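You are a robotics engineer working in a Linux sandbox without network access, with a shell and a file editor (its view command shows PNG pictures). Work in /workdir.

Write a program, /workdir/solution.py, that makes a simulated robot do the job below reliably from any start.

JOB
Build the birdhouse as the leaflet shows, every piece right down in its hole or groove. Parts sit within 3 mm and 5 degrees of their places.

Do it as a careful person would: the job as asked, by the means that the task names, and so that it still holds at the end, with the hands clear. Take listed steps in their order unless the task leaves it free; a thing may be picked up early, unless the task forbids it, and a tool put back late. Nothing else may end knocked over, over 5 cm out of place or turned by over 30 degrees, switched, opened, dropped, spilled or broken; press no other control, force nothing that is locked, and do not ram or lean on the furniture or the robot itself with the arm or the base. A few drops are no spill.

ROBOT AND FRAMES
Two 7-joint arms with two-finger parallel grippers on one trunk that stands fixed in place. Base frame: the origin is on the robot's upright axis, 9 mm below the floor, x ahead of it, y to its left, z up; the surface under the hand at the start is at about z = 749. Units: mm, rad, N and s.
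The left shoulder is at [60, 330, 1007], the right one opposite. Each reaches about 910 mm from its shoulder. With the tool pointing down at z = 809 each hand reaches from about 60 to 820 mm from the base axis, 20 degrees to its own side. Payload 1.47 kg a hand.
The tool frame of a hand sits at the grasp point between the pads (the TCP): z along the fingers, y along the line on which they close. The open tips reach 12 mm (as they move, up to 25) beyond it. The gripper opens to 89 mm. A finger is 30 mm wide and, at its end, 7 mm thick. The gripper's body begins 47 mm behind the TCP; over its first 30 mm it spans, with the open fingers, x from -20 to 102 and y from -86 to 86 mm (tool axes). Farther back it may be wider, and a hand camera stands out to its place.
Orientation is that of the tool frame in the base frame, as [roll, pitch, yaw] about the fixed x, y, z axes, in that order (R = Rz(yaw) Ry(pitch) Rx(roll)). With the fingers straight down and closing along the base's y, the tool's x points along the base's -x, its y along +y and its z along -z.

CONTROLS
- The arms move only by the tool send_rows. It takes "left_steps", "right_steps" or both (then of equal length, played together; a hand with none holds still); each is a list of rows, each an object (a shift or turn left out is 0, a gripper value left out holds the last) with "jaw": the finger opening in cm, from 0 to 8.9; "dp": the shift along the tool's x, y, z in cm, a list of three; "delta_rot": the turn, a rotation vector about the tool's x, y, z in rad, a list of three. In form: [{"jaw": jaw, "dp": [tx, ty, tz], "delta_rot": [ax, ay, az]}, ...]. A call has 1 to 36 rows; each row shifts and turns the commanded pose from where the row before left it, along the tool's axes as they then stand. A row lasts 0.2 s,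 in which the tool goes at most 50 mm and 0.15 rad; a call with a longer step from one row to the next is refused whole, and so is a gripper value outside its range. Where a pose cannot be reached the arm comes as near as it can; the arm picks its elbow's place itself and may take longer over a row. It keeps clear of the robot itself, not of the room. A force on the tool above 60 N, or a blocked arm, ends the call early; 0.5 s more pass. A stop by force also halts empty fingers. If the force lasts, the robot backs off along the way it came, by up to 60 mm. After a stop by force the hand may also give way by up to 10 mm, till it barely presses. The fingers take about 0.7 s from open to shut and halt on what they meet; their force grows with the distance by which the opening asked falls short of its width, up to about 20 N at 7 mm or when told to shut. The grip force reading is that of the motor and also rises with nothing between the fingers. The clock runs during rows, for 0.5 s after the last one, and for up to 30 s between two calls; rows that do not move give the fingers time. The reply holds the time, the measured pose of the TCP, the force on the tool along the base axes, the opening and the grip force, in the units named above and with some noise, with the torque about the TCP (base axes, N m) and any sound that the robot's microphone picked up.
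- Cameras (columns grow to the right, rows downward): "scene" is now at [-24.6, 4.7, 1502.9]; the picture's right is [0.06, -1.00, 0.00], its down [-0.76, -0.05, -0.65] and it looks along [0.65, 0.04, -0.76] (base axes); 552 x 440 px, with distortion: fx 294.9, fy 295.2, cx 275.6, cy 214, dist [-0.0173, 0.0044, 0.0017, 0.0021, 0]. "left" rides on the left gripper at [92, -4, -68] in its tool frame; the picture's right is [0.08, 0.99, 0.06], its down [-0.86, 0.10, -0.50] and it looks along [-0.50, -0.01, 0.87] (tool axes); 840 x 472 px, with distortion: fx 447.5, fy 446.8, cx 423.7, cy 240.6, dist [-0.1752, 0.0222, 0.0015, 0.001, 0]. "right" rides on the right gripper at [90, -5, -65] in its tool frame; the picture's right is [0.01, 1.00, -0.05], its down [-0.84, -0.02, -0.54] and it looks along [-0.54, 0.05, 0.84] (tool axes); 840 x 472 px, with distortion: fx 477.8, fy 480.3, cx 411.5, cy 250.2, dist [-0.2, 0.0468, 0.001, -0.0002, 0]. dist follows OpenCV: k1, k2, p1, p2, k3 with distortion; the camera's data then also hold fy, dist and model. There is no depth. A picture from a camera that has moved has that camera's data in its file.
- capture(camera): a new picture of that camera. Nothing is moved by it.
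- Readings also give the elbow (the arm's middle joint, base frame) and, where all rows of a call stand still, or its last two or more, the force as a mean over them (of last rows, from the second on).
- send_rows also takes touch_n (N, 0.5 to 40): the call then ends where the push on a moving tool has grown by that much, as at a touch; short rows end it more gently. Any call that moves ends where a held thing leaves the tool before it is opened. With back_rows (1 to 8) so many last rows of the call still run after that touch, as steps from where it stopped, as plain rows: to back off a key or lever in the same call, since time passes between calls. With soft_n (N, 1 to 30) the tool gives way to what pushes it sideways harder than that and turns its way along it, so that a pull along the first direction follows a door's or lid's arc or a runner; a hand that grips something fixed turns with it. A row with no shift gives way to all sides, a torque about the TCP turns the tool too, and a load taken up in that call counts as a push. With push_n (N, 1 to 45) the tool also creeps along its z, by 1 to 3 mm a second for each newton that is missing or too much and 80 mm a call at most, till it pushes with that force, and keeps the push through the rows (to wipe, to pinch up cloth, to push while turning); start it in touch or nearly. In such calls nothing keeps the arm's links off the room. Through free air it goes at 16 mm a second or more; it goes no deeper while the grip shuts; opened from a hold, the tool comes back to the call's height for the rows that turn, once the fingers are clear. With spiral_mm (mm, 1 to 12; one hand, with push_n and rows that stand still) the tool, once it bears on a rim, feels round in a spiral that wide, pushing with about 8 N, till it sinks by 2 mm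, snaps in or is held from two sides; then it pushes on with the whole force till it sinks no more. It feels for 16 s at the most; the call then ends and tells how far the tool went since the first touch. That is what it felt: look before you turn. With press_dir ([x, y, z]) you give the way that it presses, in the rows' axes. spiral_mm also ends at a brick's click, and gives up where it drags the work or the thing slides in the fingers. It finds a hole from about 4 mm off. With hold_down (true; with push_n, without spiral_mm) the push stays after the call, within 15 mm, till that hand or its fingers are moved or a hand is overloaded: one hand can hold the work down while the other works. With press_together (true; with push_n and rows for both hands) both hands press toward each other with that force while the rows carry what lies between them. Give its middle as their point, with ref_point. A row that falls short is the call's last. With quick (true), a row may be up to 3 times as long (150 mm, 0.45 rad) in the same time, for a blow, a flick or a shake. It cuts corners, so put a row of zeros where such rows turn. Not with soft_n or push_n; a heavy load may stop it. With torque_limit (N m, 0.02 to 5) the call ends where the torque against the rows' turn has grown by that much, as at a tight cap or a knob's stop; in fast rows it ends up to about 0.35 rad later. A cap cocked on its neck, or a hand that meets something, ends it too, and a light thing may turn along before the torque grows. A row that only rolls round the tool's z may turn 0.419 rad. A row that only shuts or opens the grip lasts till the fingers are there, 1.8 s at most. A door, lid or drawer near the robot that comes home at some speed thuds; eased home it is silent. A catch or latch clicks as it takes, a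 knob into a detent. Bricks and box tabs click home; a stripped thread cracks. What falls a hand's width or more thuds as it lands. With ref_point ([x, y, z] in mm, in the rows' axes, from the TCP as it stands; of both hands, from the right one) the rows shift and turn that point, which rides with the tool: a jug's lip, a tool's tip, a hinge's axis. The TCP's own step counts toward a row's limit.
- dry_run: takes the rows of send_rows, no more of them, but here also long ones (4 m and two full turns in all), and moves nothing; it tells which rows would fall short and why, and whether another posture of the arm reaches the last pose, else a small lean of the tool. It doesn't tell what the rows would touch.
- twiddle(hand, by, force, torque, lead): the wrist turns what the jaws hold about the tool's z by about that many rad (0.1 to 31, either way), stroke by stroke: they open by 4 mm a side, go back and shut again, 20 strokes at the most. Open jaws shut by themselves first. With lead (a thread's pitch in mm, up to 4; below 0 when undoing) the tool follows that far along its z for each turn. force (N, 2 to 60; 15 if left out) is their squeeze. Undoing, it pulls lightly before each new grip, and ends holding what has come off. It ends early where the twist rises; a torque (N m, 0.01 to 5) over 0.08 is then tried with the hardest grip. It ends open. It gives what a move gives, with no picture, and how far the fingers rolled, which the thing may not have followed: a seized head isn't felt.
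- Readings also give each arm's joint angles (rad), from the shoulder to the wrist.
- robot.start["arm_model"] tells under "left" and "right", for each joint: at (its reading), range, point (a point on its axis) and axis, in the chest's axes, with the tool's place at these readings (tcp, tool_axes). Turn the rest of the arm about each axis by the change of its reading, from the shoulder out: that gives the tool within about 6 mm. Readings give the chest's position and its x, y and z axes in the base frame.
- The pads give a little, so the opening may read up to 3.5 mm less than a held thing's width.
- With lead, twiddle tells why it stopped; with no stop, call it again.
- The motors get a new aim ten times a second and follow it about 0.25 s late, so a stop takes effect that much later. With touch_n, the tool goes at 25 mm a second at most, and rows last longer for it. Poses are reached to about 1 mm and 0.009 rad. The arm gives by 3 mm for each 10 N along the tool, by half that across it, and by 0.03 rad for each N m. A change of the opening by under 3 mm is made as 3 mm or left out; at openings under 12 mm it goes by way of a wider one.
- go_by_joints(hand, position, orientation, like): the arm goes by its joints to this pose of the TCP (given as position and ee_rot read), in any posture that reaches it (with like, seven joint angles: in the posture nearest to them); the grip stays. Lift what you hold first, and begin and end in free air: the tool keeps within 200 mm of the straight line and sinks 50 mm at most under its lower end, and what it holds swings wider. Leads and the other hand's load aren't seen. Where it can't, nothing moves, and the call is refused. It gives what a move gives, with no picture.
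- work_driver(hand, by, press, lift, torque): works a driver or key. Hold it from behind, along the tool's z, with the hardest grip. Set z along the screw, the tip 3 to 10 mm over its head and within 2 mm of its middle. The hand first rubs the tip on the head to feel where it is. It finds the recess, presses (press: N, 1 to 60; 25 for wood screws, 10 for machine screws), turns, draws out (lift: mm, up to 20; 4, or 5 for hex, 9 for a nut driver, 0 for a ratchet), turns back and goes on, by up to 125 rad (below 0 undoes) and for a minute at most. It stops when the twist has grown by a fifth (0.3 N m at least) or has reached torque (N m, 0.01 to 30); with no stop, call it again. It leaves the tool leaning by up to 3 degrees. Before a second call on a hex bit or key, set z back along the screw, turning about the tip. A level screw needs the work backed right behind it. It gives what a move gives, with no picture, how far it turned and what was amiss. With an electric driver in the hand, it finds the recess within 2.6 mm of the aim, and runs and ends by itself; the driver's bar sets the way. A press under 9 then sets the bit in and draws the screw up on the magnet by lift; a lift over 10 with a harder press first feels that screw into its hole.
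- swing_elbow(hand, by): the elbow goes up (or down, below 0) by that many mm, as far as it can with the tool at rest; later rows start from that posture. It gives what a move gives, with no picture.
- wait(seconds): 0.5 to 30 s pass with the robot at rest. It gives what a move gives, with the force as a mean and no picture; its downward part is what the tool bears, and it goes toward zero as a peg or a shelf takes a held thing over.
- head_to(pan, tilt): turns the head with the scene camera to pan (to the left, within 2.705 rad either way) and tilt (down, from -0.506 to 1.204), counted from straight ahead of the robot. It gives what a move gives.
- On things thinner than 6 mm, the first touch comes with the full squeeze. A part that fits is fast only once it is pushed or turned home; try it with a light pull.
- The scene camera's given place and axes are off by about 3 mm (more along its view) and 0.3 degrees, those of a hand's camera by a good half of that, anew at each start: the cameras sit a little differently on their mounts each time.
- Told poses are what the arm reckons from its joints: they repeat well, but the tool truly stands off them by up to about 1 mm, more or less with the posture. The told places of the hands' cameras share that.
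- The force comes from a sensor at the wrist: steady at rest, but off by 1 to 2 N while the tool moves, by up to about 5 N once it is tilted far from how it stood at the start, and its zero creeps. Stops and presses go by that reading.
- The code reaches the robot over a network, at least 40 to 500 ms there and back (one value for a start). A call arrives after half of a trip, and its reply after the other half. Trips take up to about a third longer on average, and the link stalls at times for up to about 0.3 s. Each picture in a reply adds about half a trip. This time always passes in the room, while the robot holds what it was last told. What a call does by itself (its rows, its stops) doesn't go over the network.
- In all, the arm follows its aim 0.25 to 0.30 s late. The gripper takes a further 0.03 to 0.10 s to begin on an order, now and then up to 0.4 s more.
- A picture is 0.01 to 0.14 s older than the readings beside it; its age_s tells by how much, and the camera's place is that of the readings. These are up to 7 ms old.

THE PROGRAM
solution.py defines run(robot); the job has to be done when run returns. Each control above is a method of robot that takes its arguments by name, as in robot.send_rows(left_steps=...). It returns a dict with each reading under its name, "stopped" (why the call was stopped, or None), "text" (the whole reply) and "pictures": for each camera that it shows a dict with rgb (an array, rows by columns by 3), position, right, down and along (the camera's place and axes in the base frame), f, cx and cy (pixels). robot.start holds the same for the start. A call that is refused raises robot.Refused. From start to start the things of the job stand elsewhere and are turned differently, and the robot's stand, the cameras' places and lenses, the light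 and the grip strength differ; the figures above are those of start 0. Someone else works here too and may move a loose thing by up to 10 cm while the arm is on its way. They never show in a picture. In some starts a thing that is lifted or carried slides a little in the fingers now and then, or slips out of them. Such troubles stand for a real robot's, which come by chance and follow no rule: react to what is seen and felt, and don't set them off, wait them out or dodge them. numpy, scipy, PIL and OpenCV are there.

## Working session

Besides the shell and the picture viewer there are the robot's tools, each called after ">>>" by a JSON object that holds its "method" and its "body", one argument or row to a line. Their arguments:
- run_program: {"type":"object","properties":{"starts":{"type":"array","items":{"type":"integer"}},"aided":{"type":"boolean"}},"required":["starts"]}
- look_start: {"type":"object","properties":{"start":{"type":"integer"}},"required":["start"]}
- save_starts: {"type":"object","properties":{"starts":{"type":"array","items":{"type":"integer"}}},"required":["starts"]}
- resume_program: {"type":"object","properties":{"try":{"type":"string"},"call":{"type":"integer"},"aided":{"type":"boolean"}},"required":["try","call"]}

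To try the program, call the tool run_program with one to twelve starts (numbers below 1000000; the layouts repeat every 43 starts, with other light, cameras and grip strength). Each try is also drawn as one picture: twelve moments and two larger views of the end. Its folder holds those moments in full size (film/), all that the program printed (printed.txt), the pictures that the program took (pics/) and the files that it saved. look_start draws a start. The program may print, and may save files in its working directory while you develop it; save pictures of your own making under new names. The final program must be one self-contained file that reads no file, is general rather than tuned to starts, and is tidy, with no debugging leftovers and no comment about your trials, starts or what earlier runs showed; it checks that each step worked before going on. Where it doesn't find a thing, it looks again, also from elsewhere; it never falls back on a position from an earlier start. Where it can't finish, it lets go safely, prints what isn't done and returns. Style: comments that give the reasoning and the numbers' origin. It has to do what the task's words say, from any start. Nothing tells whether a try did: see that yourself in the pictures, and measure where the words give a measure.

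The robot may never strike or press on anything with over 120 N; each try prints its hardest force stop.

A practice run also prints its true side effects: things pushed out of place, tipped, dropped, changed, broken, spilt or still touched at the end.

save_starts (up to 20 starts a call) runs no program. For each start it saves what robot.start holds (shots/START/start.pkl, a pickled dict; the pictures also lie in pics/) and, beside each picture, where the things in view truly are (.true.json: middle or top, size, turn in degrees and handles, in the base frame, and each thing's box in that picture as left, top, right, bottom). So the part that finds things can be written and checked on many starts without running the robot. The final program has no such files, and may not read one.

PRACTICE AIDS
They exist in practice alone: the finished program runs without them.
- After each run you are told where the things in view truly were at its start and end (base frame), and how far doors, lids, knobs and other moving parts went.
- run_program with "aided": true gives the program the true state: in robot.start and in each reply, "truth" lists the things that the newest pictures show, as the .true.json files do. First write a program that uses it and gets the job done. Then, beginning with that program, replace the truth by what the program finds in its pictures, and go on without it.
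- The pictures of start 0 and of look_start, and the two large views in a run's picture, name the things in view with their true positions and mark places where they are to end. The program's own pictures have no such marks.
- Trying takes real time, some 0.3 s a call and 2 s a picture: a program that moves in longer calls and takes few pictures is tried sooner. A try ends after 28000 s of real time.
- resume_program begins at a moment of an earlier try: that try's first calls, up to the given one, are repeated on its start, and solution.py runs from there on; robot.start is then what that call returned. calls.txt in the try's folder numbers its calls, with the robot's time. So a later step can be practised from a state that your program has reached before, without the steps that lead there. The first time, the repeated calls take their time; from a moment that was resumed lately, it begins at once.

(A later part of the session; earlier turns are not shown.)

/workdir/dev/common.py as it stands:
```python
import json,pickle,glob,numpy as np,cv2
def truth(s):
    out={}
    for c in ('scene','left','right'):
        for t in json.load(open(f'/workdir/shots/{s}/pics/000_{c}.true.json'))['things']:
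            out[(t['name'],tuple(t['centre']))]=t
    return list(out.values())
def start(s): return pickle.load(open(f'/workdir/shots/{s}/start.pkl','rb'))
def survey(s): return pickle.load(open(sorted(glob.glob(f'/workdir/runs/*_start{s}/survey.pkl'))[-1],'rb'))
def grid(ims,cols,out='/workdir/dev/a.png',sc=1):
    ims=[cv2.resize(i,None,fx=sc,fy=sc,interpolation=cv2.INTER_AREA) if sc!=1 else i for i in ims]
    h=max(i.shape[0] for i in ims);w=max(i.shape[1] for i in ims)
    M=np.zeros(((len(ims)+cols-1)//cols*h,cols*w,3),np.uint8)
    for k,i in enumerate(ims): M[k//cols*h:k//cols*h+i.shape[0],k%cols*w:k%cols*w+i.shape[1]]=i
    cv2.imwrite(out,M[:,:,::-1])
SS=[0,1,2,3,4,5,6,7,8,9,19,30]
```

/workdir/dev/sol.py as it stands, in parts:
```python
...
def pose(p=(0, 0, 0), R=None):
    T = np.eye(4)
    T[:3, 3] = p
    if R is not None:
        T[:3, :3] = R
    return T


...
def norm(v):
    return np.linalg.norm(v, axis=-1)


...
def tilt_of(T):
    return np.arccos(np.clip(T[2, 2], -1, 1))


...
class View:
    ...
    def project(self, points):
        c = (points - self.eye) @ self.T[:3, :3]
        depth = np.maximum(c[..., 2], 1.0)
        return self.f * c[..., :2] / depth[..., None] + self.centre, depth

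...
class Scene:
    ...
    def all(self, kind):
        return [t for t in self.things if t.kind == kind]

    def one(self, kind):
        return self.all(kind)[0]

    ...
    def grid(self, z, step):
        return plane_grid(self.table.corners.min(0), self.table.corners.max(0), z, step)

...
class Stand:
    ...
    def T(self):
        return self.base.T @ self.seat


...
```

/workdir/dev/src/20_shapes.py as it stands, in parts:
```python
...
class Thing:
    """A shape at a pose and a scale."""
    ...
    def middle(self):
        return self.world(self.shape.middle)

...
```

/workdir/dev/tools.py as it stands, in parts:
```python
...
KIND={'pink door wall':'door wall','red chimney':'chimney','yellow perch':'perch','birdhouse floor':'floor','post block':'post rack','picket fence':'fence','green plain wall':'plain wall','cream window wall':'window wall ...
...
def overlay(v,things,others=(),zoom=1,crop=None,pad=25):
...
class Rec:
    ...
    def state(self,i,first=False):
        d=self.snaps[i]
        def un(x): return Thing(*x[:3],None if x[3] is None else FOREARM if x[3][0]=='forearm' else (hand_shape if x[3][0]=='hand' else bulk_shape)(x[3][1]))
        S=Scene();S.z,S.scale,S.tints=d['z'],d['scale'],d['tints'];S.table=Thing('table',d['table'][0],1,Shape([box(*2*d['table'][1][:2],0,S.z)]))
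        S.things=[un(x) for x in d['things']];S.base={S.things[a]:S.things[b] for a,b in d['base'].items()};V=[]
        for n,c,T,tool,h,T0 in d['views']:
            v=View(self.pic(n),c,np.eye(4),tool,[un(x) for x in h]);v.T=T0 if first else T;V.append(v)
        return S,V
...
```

>>> {"method": "run_program", "body": {
  "starts": [21,22,23,24,25,26,27,28],
  "aided": true
}}

```text
start 21: the program ran to its end; ended at 3288 s after 1442 calls; force stops 0; side effects: house chimney was dropped, not set down; picture: runs/016_start21/film.png
truly, at the start (base frame, mm): birdhouse floor middle [559.0, 13.0, 761.0], turned -172.0 degrees; grooved corner post middle [626.0, -154.0, 819.0], turned 104.0 degrees; grooved corner post middle [642.0, -215.0, 819.0], turned 104.0 degrees; grooved corner post middle [658.0, -277.0, 819.0], turned 104.0 degrees; grooved corner post middle [674.0, -339.0, 819.0], turned 104.0 degrees; pink door wall middle [676.0, 345.0, 807.0], turned 63.0 degrees; cream window wall middle [753.0, 305.0, 807.0], turned -117.0 degrees; green plain wall middle [619.0, 236.0, 807.0], turned -117.0 degrees; cream window wall middle [696.0, 196.0, 807.0], turned 63.0 degrees; picket fence middle [549.0, -183.0, 785.0], turned 104.0 degrees; picket fence middle [593.0, -351.0, 785.0], turned 104.0 degrees; yellow perch middle [801.0, -375.0, 777.0], turned 111.0 degrees; pine ceiling board middle [425.0, -352.0, 766.0], turned 69.0 degrees; blue roof middle [489.0, 253.0, 792.0], turned 57.0 degrees; red chimney middle [691.0, -436.0, 772.0], turned 96.0 degrees; post block middle [608.0, -257.0, 762.0], turned -76.0 degrees
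truly, at the end (base frame, mm): birdhouse floor middle [559.0, 14.0, 761.0], turned -172.0 degrees; grooved corner post middle [608.0, 49.0, 817.0], turned 98.0 degrees; grooved corner post middle [503.0, 34.0, 817.0], turned -172.0 degrees; grooved corner post middle [622.0, -56.0, 817.0], turned -172.0 degrees; grooved corner post middle [517.0, -71.0, 817.0], turned -172.0 degrees; pink door wall middle [675.0, 345.0, 807.0], turned 62.0 degrees; cream window wall middle [410.0, 100.0, 764.0], turned 10.0 degrees; green plain wall middle [615.0, 237.0, 807.0], turned -117.0 degrees; cream window wall middle [624.0, 221.0, 818.0], turned 62.0 degrees; picket fence middle [549.0, -183.0, 785.0], turned 105.0 degrees; picket fence middle [536.0, -355.0, 754.0], turned 111.0 degrees; yellow perch middle [557.0, 74.0, 798.0], turned -100.0 degrees; pine ceiling board middle [425.0, -352.0, 766.0], turned 69.0 degrees; blue roof middle [489.0, 253.0, 792.0], turned 57.0 degrees; red chimney middle [555.0, -1.0, 793.0], turned -171.0 degrees
the plain wall slipped out of the fingers; trying again
the window wall slipped out of the fingers; trying again
the window wall slipped out of the fingers; trying again
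the window wall isn't where it was; trying again
the door wall slipped out of the fingers; trying again
the perch slipped out of the fingers; trying again
the fence slipped out of the fingers; trying again
the fence wasn't gripped well; trying again
the fence isn't where it was; trying again
the fence isn't where it was; trying again
the fence isn't where it was; trying again
the ceiling isn't where it was; trying again
the roof isn't where it was; trying again
the floor isn't where it was; trying again
The birdhouse is built.
cpu 1393 pics 357 calls 1442

start 22: the program ran to its end; ended at 2119 s after 1037 calls; force stops 0; side effects: house perch on the floor; house wall was dropped, not set down; picture: runs/016_start22/film.png
truly, at the start (base frame, mm): birdhouse floor middle [515.0, -49.0, 753.0], turned -107.0 degrees; grooved corner post middle [690.0, 327.0, 809.0], turned 90.0 degrees; grooved corner post middle [690.0, 265.0, 809.0], turned 90.0 degrees; grooved corner post middle [689.0, 204.0, 809.0], turned 90.0 degrees; grooved corner post middle [689.0, 143.0, 809.0], turned 90.0 degrees; pink door wall middle [623.0, -254.0, 798.0], turned 77.0 degrees; cream window wall middle [595.0, -369.0, 798.0], turned 77.0 degrees; green plain wall middle [542.0, -234.0, 798.0], turned 77.0 degrees; cream window wall middle [514.0, -350.0, 798.0], turned 77.0 degrees; picket fence middle [611.0, 319.0, 776.0], turned 90.0 degrees; picket fence middle [610.0, 152.0, 776.0], turned 90.0 degrees; yellow perch middle [389.0, -230.0, 769.0], turned 155.0 degrees; pine ceiling board middle [325.0, -375.0, 758.0], turned -32.0 degrees; blue roof middle [429.0, 266.0, 783.0], turned -98.0 degrees; red chimney middle [338.0, -40.0, 763.0], turned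 127.0 degrees; wall block middle [568.0, -302.0, 754.0], turned -103.0 degrees
truly, at the end (base frame, mm): birdhouse floor middle [513.0, -49.0, 753.0], turned -108.0 degrees; grooved corner post middle [503.0, 7.0, 807.0], turned 74.0 degrees; grooved corner post middle [472.0, -90.0, 807.0], turned 163.0 degrees; grooved corner post middle [600.0, -23.0, 807.0], turned 163.0 degrees; pink door wall middle [627.0, -255.0, 798.0], turned 77.0 degrees; cream window wall middle [553.0, -232.0, 773.0], turned 30.0 degrees; green plain wall middle [559.0, -198.0, 768.0], turned -114.0 degrees; cream window wall middle [433.0, -248.0, 745.0], turned 66.0 degrees; picket fence middle [563.0, 266.0, 757.0], turned 90.0 degrees; picket fence middle [422.0, -69.0, 775.0], turned 73.0 degrees; pine ceiling board middle [537.0, -56.0, 871.0], turned 73.0 degrees; blue roof middle [538.0, -55.0, 905.0], turned -107.0 degrees; red chimney middle [537.0, -55.0, 956.0], turned 163.0 degrees; wall block middle [568.0, -302.0, 754.0], turned -103.0 degrees
the plain wall slipped out of the fingers; trying again
the window wall slipped out of the fingers; trying again
the window wall slipped out of the fingers; trying again
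the door wall isn't where it was; trying again
the perch slipped out of the fingers; trying again
the fence slipped out of the fingers; trying again
the fence slipped out of the fingers; trying again
the fence isn't where it was; trying again
The birdhouse is built.
cpu 501 pics 260 calls 1037

start 23: the program ran to its end; ended at 2198 s after 1014 calls; force stops 0; side effects: none; picture: runs/016_start23/film.png
truly, at the start (base frame, mm): birdhouse floor middle [450.0, -34.0, 751.0], turned -109.0 degrees; grooved corner post middle [761.0, 354.0, 810.0], turned 178.0 degrees; grooved corner post middle [760.0, 290.0, 810.0], turned 89.0 degrees; grooved corner post middle [759.0, 225.0, 810.0], turned 178.0 degrees; grooved corner post middle [758.0, 160.0, 810.0], turned 89.0 degrees; pink door wall middle [705.0, -222.0, 798.0], turned 78.0 degrees; cream window wall middle [593.0, -327.0, 798.0], turned -102.0 degrees; green plain wall middle [619.0, -204.0, 798.0], turned -102.0 degrees; cream window wall middle [680.0, -345.0, 798.0], turned 78.0 degrees; picket fence middle [678.0, 347.0, 776.0], turned 89.0 degrees; picket fence middle [675.0, 171.0, 776.0], turned 89.0 degrees; yellow perch middle [720.0, -11.0, 767.0], turned -53.0 degrees; pine ceiling board middle [411.0, -323.0, 756.0], turned -175.0 degrees; blue roof middle [494.0, 255.0, 783.0], turned 79.0 degrees; red chimney middle [630.0, -108.0, 762.0], turned -161.0 degrees; wall block middle [649.0, -274.0, 752.0], turned -102.0 degrees
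truly, at the end (base frame, mm): birdhouse floor middle [450.0, -34.0, 751.0], turned -109.0 degrees; grooved corner post middle [508.0, -110.0, 808.0], turned -21.0 degrees; grooved corner post middle [406.0, -76.0, 808.0], turned 71.0 degrees; grooved corner post middle [441.0, 26.0, 808.0], turned 71.0 degrees; pink door wall middle [613.0, -279.0, 810.0], turned -104.0 degrees; cream window wall middle [589.0, -327.0, 798.0], turned -102.0 degrees; green plain wall middle [333.0, -181.0, 743.0], turned 44.0 degrees; cream window wall middle [679.0, -344.0, 798.0], turned 78.0 degrees; picket fence middle [517.0, 81.0, 744.0], turned 71.0 degrees; picket fence middle [675.0, 171.0, 776.0], turned 89.0 degrees; yellow perch middle [393.0, -14.0, 775.0], turned -39.0 degrees; pine ceiling board middle [475.0, -42.0, 876.0], turned -109.0 degrees; blue roof middle [476.0, -41.0, 911.0], turned 71.0 degrees; red chimney middle [476.0, -41.0, 965.0], turned -18.0 degrees
the plain wall slipped out of the fingers; trying again
the window wall slipped out of the fingers; trying again
the window wall isn't where it was; trying again
the door wall slipped out of the fingers; trying again
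the perch slipped out of the fingers; trying again
the fence slipped out of the fingers; trying again
the fence or something near it was in the fingers' way; trying again
the fence or something near it was in the fingers' way; trying again
the fence or something near it was in the fingers' way; trying again
the fence isn't where it was; trying again
the left arm didn't get where it was sent; trying again
the left arm doesn't reach so far; trying again
the left arm doesn't reach so far; trying again
the left arm doesn't reach so far; trying again
the left arm doesn't reach so far; trying again
the left arm doesn't reach so far; trying again
the left arm doesn't reach so far; trying again
the left arm doesn't reach so far; trying again
the left arm doesn't reach so far; trying again
the left arm doesn't reach so far; trying again
the left arm doesn't reach so far; trying again
the left arm doesn't reach so far; trying again
The birdhouse is built.
cpu 592 pics 238 calls 1014

start 24: the program ran to its end; ended at 3425 s after 1338 calls; force stops 0; side effects: house wall was dropped, not set down; picture: runs/016_start24/film.png
truly, at the start (base frame, mm): birdhouse floor middle [674.0, 66.0, 757.0], turned -5.0 degrees; grooved corner post middle [674.0, -89.0, 815.0], turned 118.0 degrees; grooved corner post middle [702.0, -147.0, 815.0], turned 116.0 degrees; grooved corner post middle [729.0, -205.0, 815.0], turned 113.0 degrees; grooved corner post middle [757.0, -262.0, 815.0], turned 116.0 degrees; pink door wall middle [659.0, 255.0, 804.0], turned 98.0 degrees; cream window wall middle [642.0, 378.0, 804.0], turned 98.0 degrees; green plain wall middle [729.0, 390.0, 804.0], turned 98.0 degrees; cream window wall middle [746.0, 267.0,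 804.0], turned 98.0 degrees; picket fence middle [603.0, -133.0, 781.0], turned 116.0 degrees; picket fence middle [679.0, -290.0, 781.0], turned 116.0 degrees; yellow perch middle [416.0, 0.0, 773.0], turned 76.0 degrees; pine ceiling board middle [456.0, -203.0, 762.0], turned 76.0 degrees; blue roof middle [507.0, 274.0, 789.0], turned 114.0 degrees; red chimney middle [737.0, -379.0, 768.0], turned 154.0 degrees; wall block middle [694.0, 322.0, 758.0], turned -82.0 degrees
truly, at the end (base frame, mm): birdhouse floor middle [674.0, 67.0, 757.0], turned -5.0 degrees; grooved corner post middle [737.0, 138.0, 814.0], turned 175.0 degrees; grooved corner post middle [622.0, 151.0, 814.0], turned -95.0 degrees; grooved corner post middle [619.0, 43.0, 813.0], turned 175.0 degrees; pink door wall middle [659.0, 252.0, 810.0], turned 98.0 degrees; cream window wall middle [679.0, 146.0, 789.0], turned 85.0 degrees; green plain wall middle [732.0, 390.0, 803.0], turned 98.0 degrees; cream window wall middle [765.0, 281.0, 770.0], turned 88.0 degrees; picket fence middle [603.0, -133.0, 781.0], turned 115.0 degrees; picket fence middle [476.0, -20.0, 750.0], turned 142.0 degrees; yellow perch middle [673.0, -47.0, 756.0], turned 7.0 degrees; pine ceiling board middle [523.0, 574.0, 762.0], turned -150.0 degrees; blue roof middle [675.0, 92.0, 915.0], turned -5.0 degrees; red chimney middle [675.0, 91.0, 968.0], turned 175.0 degrees
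the plain wall slipped out of the fingers; trying again
the window wall slipped out of the fingers; trying again
the window wall slipped out of the fingers; trying again
the door wall slipped out of the fingers; trying again
the perch slipped out of the fingers; trying again
the fence slipped out of the fingers; trying again
the fence wasn't gripped well; trying again
the fence isn't where it was; trying again
the fence isn't where it was; trying again
the ceiling doesn't go in; trying again
the left arm didn't get where it was sent; trying again
the ceiling doesn't go in; trying again
the ceiling isn't where it was; trying again
The birdhouse is built.
cpu 976 pics 340 calls 1338

start 25: the program ran to its end; ended at 2033 s after 990 calls; force stops 0; side effects: none; picture: runs/016_start25/film.png
truly, at the start (base frame, mm): birdhouse floor middle [559.0, 102.0, 760.0], turned -73.0 degrees; grooved corner post middle [615.0, -48.0, 820.0], turned 99.0 degrees; grooved corner post middle [625.0, -112.0, 820.0], turned 99.0 degrees; grooved corner post middle [635.0, -177.0, 820.0], turned 99.0 degrees; grooved corner post middle [645.0, -241.0, 820.0], turned 99.0 degrees; pink door wall middle [616.0, 494.0, 808.0], turned 93.0 degrees; cream window wall middle [532.0, 364.0, 808.0], turned 93.0 degrees; green plain wall middle [527.0, 490.0, 808.0], turned 93.0 degrees; cream window wall middle [621.0, 368.0, 808.0], turned 93.0 degrees; picket fence middle [534.0, -69.0, 785.0], turned 99.0 degrees; picket fence middle [561.0, -245.0, 785.0], turned 99.0 degrees; yellow perch middle [365.0, 50.0, 777.0], turned -53.0 degrees; pine ceiling board middle [418.0, -101.0, 766.0], turned 105.0 degrees; blue roof middle [381.0, 374.0, 793.0],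 turned -84.0 degrees; red chimney middle [613.0, -333.0, 772.0], turned 100.0 degrees; wall block middle [574.0, 429.0, 761.0], turned -87.0 degrees
truly, at the end (base frame, mm): birdhouse floor middle [559.0, 102.0, 760.0], turned -73.0 degrees; grooved corner post middle [620.0, 178.0, 818.0], turned -162.0 degrees; grooved corner post middle [548.0, 41.0, 818.0], turned 17.0 degrees; grooved corner post middle [516.0, 146.0, 818.0], turned 107.0 degrees; pink door wall middle [577.0, 275.0, 774.0], turned -23.0 degrees; cream window wall middle [671.0, 253.0, 779.0], turned -175.0 degrees; green plain wall middle [442.0, 524.0, 752.0], turned 75.0 degrees; cream window wall middle [595.0, 281.0, 769.0], turned -16.0 degrees; picket fence middle [492.0, 29.0, 783.0], turned 107.0 degrees; picket fence middle [569.0, -73.0, 777.0], turned -75.0 degrees; yellow perch middle [501.0, 83.0, 785.0], turned 78.0 degrees; pine ceiling board middle [584.0, 110.0, 886.0], turned -163.0 degrees; blue roof middle [584.0, 110.0, 922.0], turned -73.0 degrees; red chimney middle [584.0, 110.0, 976.0], turned -162.0 degrees; wall block middle [574.0, 429.0, 761.0], turned -87.0 degrees
the plain wall slipped out of the fingers; trying again
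the window wall slipped out of the fingers; trying again
the window wall slipped out of the fingers; trying again
the door wall slipped out of the fingers; trying again
the perch slipped out of the fingers; trying again
the fence slipped out of the fingers; trying again
the fence slipped out of the fingers; trying again
the fence wasn't gripped well; trying again
the fence wasn't gripped well; trying again
the fence isn't where it was; trying again
The birdhouse is built.
cpu 462 pics 232 calls 990

start 26: the program ran to its end; ended at 2489 s after 1166 calls; force stops 0; side effects: none; picture: runs/016_start26/film.png
truly, at the start (base frame, mm): birdhouse floor middle [427.0, -1.0, 755.0], turned 85.0 degrees; grooved corner post middle [621.0, 102.0, 815.0], turned 88.0 degrees; grooved corner post middle [622.0, 168.0, 815.0], turned -92.0 degrees; grooved corner post middle [622.0, 233.0, 815.0], turned -179.0 degrees; grooved corner post middle [622.0, 299.0, 815.0], turned -90.0 degrees; pink door wall middle [575.0, -216.0, 803.0], turned -100.0 degrees; cream window wall middle [554.0, -342.0, 803.0], turned -100.0 degrees; green plain wall middle [487.0, -202.0, 803.0], turned 80.0 degrees; cream window wall middle [466.0, -327.0, 803.0], turned 80.0 degrees; picket fence middle [706.0, 111.0, 780.0], turned -90.0 degrees; picket fence middle [706.0, 290.0, 780.0], turned -90.0 degrees; yellow perch middle [649.0, -477.0, 772.0], turned 140.0 degrees; pine ceiling board middle [329.0, -298.0, 760.0], turned 172.0 degrees; blue roof middle [466.0, 323.0, 787.0], turned -153.0 degrees; red chimney middle [624.0, -401.0, 766.0], turned 25.0 degrees; post block middle [666.0, 200.0, 756.0], turned 90.0 degrees
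truly, at the end (base frame, mm): birdhouse floor middle [421.0, -5.0, 755.0], turned 85.0 degrees; grooved corner post middle [346.0, 57.0, 813.0], turned 88.0 degrees; grooved corner post middle [335.0, -130.0, 768.0], turned 85.0 degrees; grooved corner post middle [445.0, -62.0, 813.0], turned -94.0 degrees; pink door wall middle [582.0, 13.0, 759.0], turned -53.0 degrees; cream window wall middle [436.0, -239.0, 762.0], turned -110.0 degrees; green plain wall middle [340.0, -7.0, 813.0], turned -126.0 degrees; picket fence middle [553.0, -88.0, 748.0], turned -92.0 degrees; yellow perch middle [482.0, -10.0, 780.0], turned -176.0 degrees; pine ceiling board middle [395.0, -3.0, 881.0], turned 175.0 degrees; blue roof middle [396.0, -3.0, 918.0], turned -96.0 degrees; red chimney middle [396.0, -3.0, 972.0], turned 174.0 degrees; wall block middle [521.0, -272.0, 756.0], turned 80.0 degrees
the post slipped out of the fingers; trying again
the plain wall slipped out of the fingers; trying again
the window wall slipped out of the fingers; trying again
the window wall or something near it was in the fingers' way; trying again
the window wall or something near it was in the fingers' way; trying again
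the window wall or something near it was in the fingers' way; trying again
the window wall or something near it was in the fingers' way; trying again
the window wall slipped out of the fingers; trying again
the door wall slipped out of the fingers; trying again
the perch slipped out of the fingers; trying again
the fence slipped out of the fingers; trying again
the fence slipped out of the fingers; trying again
the fence wasn't gripped well; trying again
the fence isn't where it was; trying again
The birdhouse is built.
cpu 461 pics 276 calls 1166

start 27: the program ran to its end; ended at 2590 s after 1096 calls; force stops 0; side effects: house wall was dropped, not set down; picture: runs/016_start27/film.png
truly, at the start (base frame, mm): birdhouse floor middle [604.0, -64.0, 746.0], turned 0.0 degrees; grooved corner post middle [767.0, -251.0, 802.0], turned 75.0 degrees; grooved corner post middle [751.0, -310.0, 802.0], turned 75.0 degrees; grooved corner post middle [736.0, -369.0, 802.0], turned 75.0 degrees; grooved corner post middle [720.0, -428.0, 802.0], turned 75.0 degrees; pink door wall middle [766.0, 248.0, 791.0], turned -78.0 degrees; cream window wall middle [684.0, 231.0, 791.0], turned -78.0 degrees; green plain wall middle [790.0, 132.0, 791.0], turned -78.0 degrees; cream window wall middle [709.0, 115.0, 791.0], turned 102.0 degrees; picket fence middle [688.0, -239.0, 770.0], turned 75.0 degrees; picket fence middle [646.0, -400.0, 770.0], turned 75.0 degrees; yellow perch middle [764.0, -140.0, 762.0], turned -37.0 degrees; pine ceiling board middle [511.0, -299.0, 751.0], turned 178.0 degrees; blue roof middle [506.0, 265.0, 777.0], turned 121.0 degrees; red chimney middle [582.0, -415.0, 757.0], turned 165.0 degrees; post block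 middle [703.0, -329.0, 747.0], turned -105.0 degrees
truly, at the end (base frame, mm): birdhouse floor middle [605.0, -64.0, 746.0], turned 0.0 degrees; grooved corner post middle [554.0, -91.0, 801.0], turned 90.0 degrees; grooved corner post middle [554.0, 11.0, 801.0], turned 0.0 degrees; grooved corner post middle [656.0, 11.0, 801.0], turned 0.0 degrees; pink door wall middle [769.0, 249.0, 791.0], turned -78.0 degrees; cream window wall middle [682.0, 137.0, 759.0], turned -76.0 degrees; green plain wall middle [764.0, 5.0, 739.0], turned -48.0 degrees; cream window wall middle [649.0, 98.0, 739.0], turned 104.0 degrees; picket fence middle [596.0, -208.0, 740.0], turned 55.0 degrees; picket fence middle [682.0, -171.0, 761.0], turned -45.0 degrees; pine ceiling board middle [606.0, -40.0, 865.0], turned 180.0 degrees; blue roof middle [606.0, -39.0, 898.0], turned 0.0 degrees; red chimney middle [607.0, -39.0, 949.0], turned 90.0 degrees
the plain wall slipped out of the fingers; trying again
the window wall slipped out of the fingers; trying again
the window wall slipped out of the fingers; trying again
the window wall isn't where it was; trying again
the door wall slipped out of the fingers; trying again
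the perch slipped out of the fingers; trying again
the fence slipped out of the fingers; trying again
the fence slipped out of the fingers; trying again
the fence wasn't gripped well; trying again
the fence isn't where it was; trying again
the roof isn't where it was; trying again
The birdhouse is built.
cpu 607 pics 265 calls 1096

start 28: the program ran to its end; ended at 491 s after 243 calls; force stops 0; side effects: none; picture: runs/016_start28/film.png
truly, at the start (base frame, mm): birdhouse floor middle [581.0, -37.0, 756.0], turned -116.0 degrees; grooved corner post middle [703.0, -264.0, 813.0], turned 85.0 degrees; grooved corner post middle [698.0, -326.0, 813.0], turned 85.0 degrees; grooved corner post middle [694.0, -388.0, 813.0], turned 85.0 degrees; grooved corner post middle [689.0, -449.0, 813.0], turned 86.0 degrees; pink door wall middle [732.0, 200.0, 802.0], turned 86.0 degrees; cream window wall middle [656.0, 326.0, 802.0], turned 86.0 degrees; green plain wall middle [648.0, 206.0, 802.0], turned -94.0 degrees; cream window wall middle [740.0, 320.0, 802.0], turned -94.0 degrees; picket fence middle [623.0, -267.0, 780.0], turned 85.0 degrees; picket fence middle [610.0, -434.0, 780.0], turned 85.0 degrees; yellow perch middle [455.0, -432.0, 772.0], turned -173.0 degrees; pine ceiling board middle [423.0, -263.0, 762.0], turned -118.0 degrees; blue roof middle [485.0, 256.0, 787.0], turned 171.0 degrees; red chimney middle [770.0, -301.0, 767.0], turned -124.0 degrees; wall block middle [694.0, 263.0, 757.0], turned -94.0 degrees
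truly, at the end (base frame, mm): birdhouse floor middle [581.0, -37.0, 756.0], turned -116.0 degrees; grooved corner post middle [627.0, -116.0, 811.0], turned 64.0 degrees; grooved corner post middle [672.0, -24.0, 811.0], turned 64.0 degrees; grooved corner post middle [535.0, -72.0, 811.0], turned 154.0 degrees; grooved corner post middle [563.0, -470.0, 757.0], turned -103.0 degrees; pink door wall middle [732.0, 200.0, 802.0], turned 86.0 degrees; cream window wall middle [656.0, 326.0, 802.0], turned 86.0 degrees; green plain wall middle [648.0, 206.0, 802.0], turned -94.0 degrees; cream window wall middle [740.0, 320.0, 802.0], turned -94.0 degrees; picket fence middle [623.0, -267.0, 780.0], turned 86.0 degrees; picket fence middle [610.0, -434.0, 780.0], turned 86.0 degrees; yellow perch middle [455.0, -432.0, 772.0], turned -173.0 degrees; pine ceiling board middle [423.0, -263.0, 762.0], turned -118.0 degrees; blue roof middle [485.0, 256.0, 787.0], turned 171.0 degrees; red chimney middle [770.0, -301.0, 767.0], turned -124.0 degrees
the post slipped out of the fingers; trying again
the post slipped out of the fingers; trying again
Stopped, as no hand can bring the post to its place. Not built in: post, plain wall, window wall, door wall, perch, fence, ceiling, roof, chimney.
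cpu 127 pics 59 calls 243
```

```bash
cd /workdir/dev; cat > t18.py <<'E'
# list the falls of a run: how the piece landed, what was found
from tools import *
import sys
run=sys.argv[1];cases=[];ims={}
for d in sorted(glob.glob(f'/workdir/runs/{run}_start*/rec.pkl')):
    s=int(d.split('start')[1].split('/')[0]);r=Rec(s,run)
    for n,l in enumerate(r.log):
        if 'slipped out' not in l: continue
        kind=l.split('the ')[1].split(' slipped')[0]
        m=n+1
        while m<len(r.log) and not any(w in r.log[m] for w in (' plan','SKIP','GAVE','check')): m+=1
        fs=[x for x in r.log[n:m] if 'refound '+kind in x and 'free' in x]
        if not fs: continue
        sn=int(fs[-1].split('#')[1]);S,V=r.state(sn)
        placed=[t for t in S.all(kind) if S.base.get(t) is S.one('floor')]
        first=[x for x in r.log[n:m] if '#' in x][0];S0,_=r.state(int(first.split('#')[1]))
        ix=max((i for i,t in enumerate(S0.things) if t.kind==kind),key=lambda i:S0.things[i].middle[2]);p=S.things[ix]
        tr=[t for name,k,o,ll in r.calls if n<ll<=m and name=='capture' for t in o.get('truth',[]) if KIND.get(t['name'])==kind]
        t=min(tr,key=lambda t:norm(np.array(t['centre'])-p.middle)) if tr else None
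        print(len(cases),s,kind,'#%d'%sn,len(fs),'true',t and (t['centre'][:2],round(t['centre'][2]-S.z),t['tilt']),'err',t and round(norm(np.array(t['centre'])-p.middle)),'tilt %.0f'%np.degrees(tilt_of(p.T)),r.log[m].strip()[:28])
        cases.append((run,s,sn,ix))
        c=np.array(t['centre']) if t else p.middle
        v=min((v for v in V),key=lambda v:norm(v.project(c)[0]-v.centre)+300*(1+v.T[2,2])+500*(v.camera=='scene'))
        im=overlay(v,[p],S.things,zoom=230,crop=[Thing('ceiling',pose(c),1.3)],pad=5);cv2.putText(im,str(len(cases)-1),(2,18),0,.6,(255,255,0),2);ims.setdefault('wall' in kind,[]).append(im)
pickle.dump(cases,open(f'falls{run}.pkl','wb'))
grid(ims.get(True,[])+ims.get(False,[]),9)
E
python t18.py 016
```

```text
0 21 plain wall #80 4 true ([615.0, 237.0], 58, 6) err 172 tilt 0 SKIP the plain wall isn't to
1 21 window wall #94 1 true ([410.0, 100.0], 15, 90) err 1 tilt 90 plan 1.036 ('left', np.float
2 21 window wall #144 4 true ([624.0, 221.0], 69, 21) err 253 tilt 0 SKIP the window wall isn't t
3 21 door wall #210 4 true ([675.0, 345.0], 58, 0) err 103 tilt 0 SKIP the door wall isn't to 
4 21 perch #226 1 true ([557.0, 74.0], 49, 180) err 1 tilt 180 SKIP no hand can bring the p
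5 21 fence #243 1 true ([536.0, -355.0], 5, 90) err 1 tilt 90 plan 21.66 ('right', np.floa
6 22 plain wall #54 1 true ([561.0, -201.0], 26, 90) err 0 tilt 90 SKIP no hand can bring the p
7 22 window wall #68 1 true ([433.0, -248.0], 3, 90) err 1 tilt 89 plan 0.074 ('right', np.floa
8 22 window wall #82 1 true ([553.0, -232.0], 31, 90) err 1 tilt 90 SKIP no hand can bring the w
9 22 perch #194 4 true ([162.0, 47.0], -687, 78) err 901 tilt 64 SKIP the perch isn't to be s
10 22 fence #239 3 true ([554.0, 251.0], 28, 90) err 1 tilt 90 plan 6.841 ('left', np.float
11 22 fence #266 1 true ([563.0, 266.0], 15, 60) err 0 tilt 60 plan 4.813 ('left', np.float
12 23 plain wall #53 1 true ([333.0, -181.0], 5, 90) err 1 tilt 90 SKIP no hand can bring the p
13 23 window wall #97 4 true ([593.0, -328.0], 60, 0) err 102 tilt 1 SKIP the window wall isn't t
14 23 door wall #155 1 true ([613.0, -279.0], 72, 90) err 1 tilt 90 SKIP no hand can bring the d
15 23 perch #170 1 true ([720.0, -9.0], 29, 0) err 1 tilt 0 plan 0.787 ('left', np.float
16 23 fence #190 1 true ([517.0, 81.0], 6, 90) err 1 tilt 89 plan 14.82 ('left', np.float
17 24 plain wall #78 4 true ([733.0, 390.0], 56, 6) err 144 tilt 0 SKIP the plain wall isn't to
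18 24 window wall #91 1 true ([680.0, 147.0], 42, 65) err 1 tilt 65 plan 2.892 ('left', np.float
19 24 window wall #103 1 true ([765.0, 281.0], 23, 112) err 1 tilt 112 SKIP no hand can bring the w
20 24 door wall #157 4 true ([659.0, 252.0], 63, 9) err 136 tilt 0 SKIP the door wall isn't to 
21 24 perch #173 1 true ([673.0, -47.0], 9, 78) err 2 tilt 78 SKIP no hand can bring the p
22 24 fence #190 1 true ([700.0, -276.0], 26, 90) err 1 tilt 89 plan 11.294 ('right', np.flo
23 25 plain wall #52 1 true ([442.0, 524.0], 4, 90) err 1 tilt 90 SKIP no hand can bring the p
24 25 window wall #66 1 true ([671.0, 253.0], 31, 90) err 1 tilt 89 plan 0.106 ('left', np.float
25 25 window wall #78 1 true ([597.0, 293.0], 24, 107) err 0 tilt 107 SKIP no hand can bring the w
26 25 door wall #134 4 true ([577.0, 276.0], 26, 104) err 221 tilt 0 SKIP the door wall isn't to 
27 25 perch #150 1 true ([511.0, 88.0], 51, 0) err 0 tilt 1 plan 0.929 ('left', np.float
28 25 fence #184 2 true ([543.0, -33.0], 51, 0) err 1 tilt 1 plan 2.773 ('right', np.floa
29 25 fence #205 1 true ([559.0, -83.0], 29, 90) err 1 tilt 89 plan 5.735 ('right', np.floa
30 26 post #27 1 true ([423.0, 64.0], 35, 90) err 1 tilt 90 plan 5.363 ('left', np.float
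31 26 plain wall #63 1 true ([381.0, -251.0], 57, 90) err 3 tilt 0 plan 0.049 ('right', np.floa
32 26 window wall #87 1 true ([432.0, 49.0], 70, 15) err 1 tilt 15 plan 3.052 ('left', np.float
33 26 window wall #145 1 true ([447.0, -238.0], 24, 101) err 1 tilt 100 SKIP no hand can bring the w
34 26 door wall #158 1 true ([568.0, -11.0], 17, 102) err 1 tilt 102 SKIP no hand can bring the d
35 26 perch #172 1 true ([650.0, -477.0], 29, 0) err 1 tilt 0 plan 0.737 ('right', np.floa
36 26 fence #191 1 true ([668.0, 226.0], 51, 0) err 1 tilt 0 plan 2.497 ('left', np.float
37 26 fence #214 1 true ([553.0, -88.0], 5, 90) err 2 tilt 90 plan 14.282 ('right', np.flo
38 27 plain wall #52 1 true ([764.0, 5.0], 3, 90) err 1 tilt 91 SKIP no hand can bring the p
39 27 window wall #66 1 true ([649.0, 98.0], 3, 90) err 1 tilt 89 plan 0.873 ('left', np.float
40 27 window wall #115 4 true ([682.0, 137.0], 23, 71) err 199 tilt 0 SKIP the window wall isn't t
41 27 door wall #191 4 true ([769.0, 249.0], 55, 6) err 156 tilt 0 SKIP the door wall isn't to 
42 27 perch #207 1 true ([769.0, -108.0], 10, 78) err 1 tilt 78 plan 11.207 ('right', np.flo
43 27 fence #233 1 true ([675.0, -178.0], 25, 88) err 1 tilt 87 plan 3.231 ('right', np.floa
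44 27 fence #249 1 true ([596.0, -208.0], 4, 90) err 1 tilt 89 plan 5.415 ('right', np.floa
45 28 post #35 1 true ([720.0, -82.0], 20, 100) err 1 tilt 100 plan 13.514 ('right', np.flo
46 28 post #47 1 true ([563.0, -470.0], 12, 90) err 2 tilt 90 plan 0.38 ('right', np.float
```

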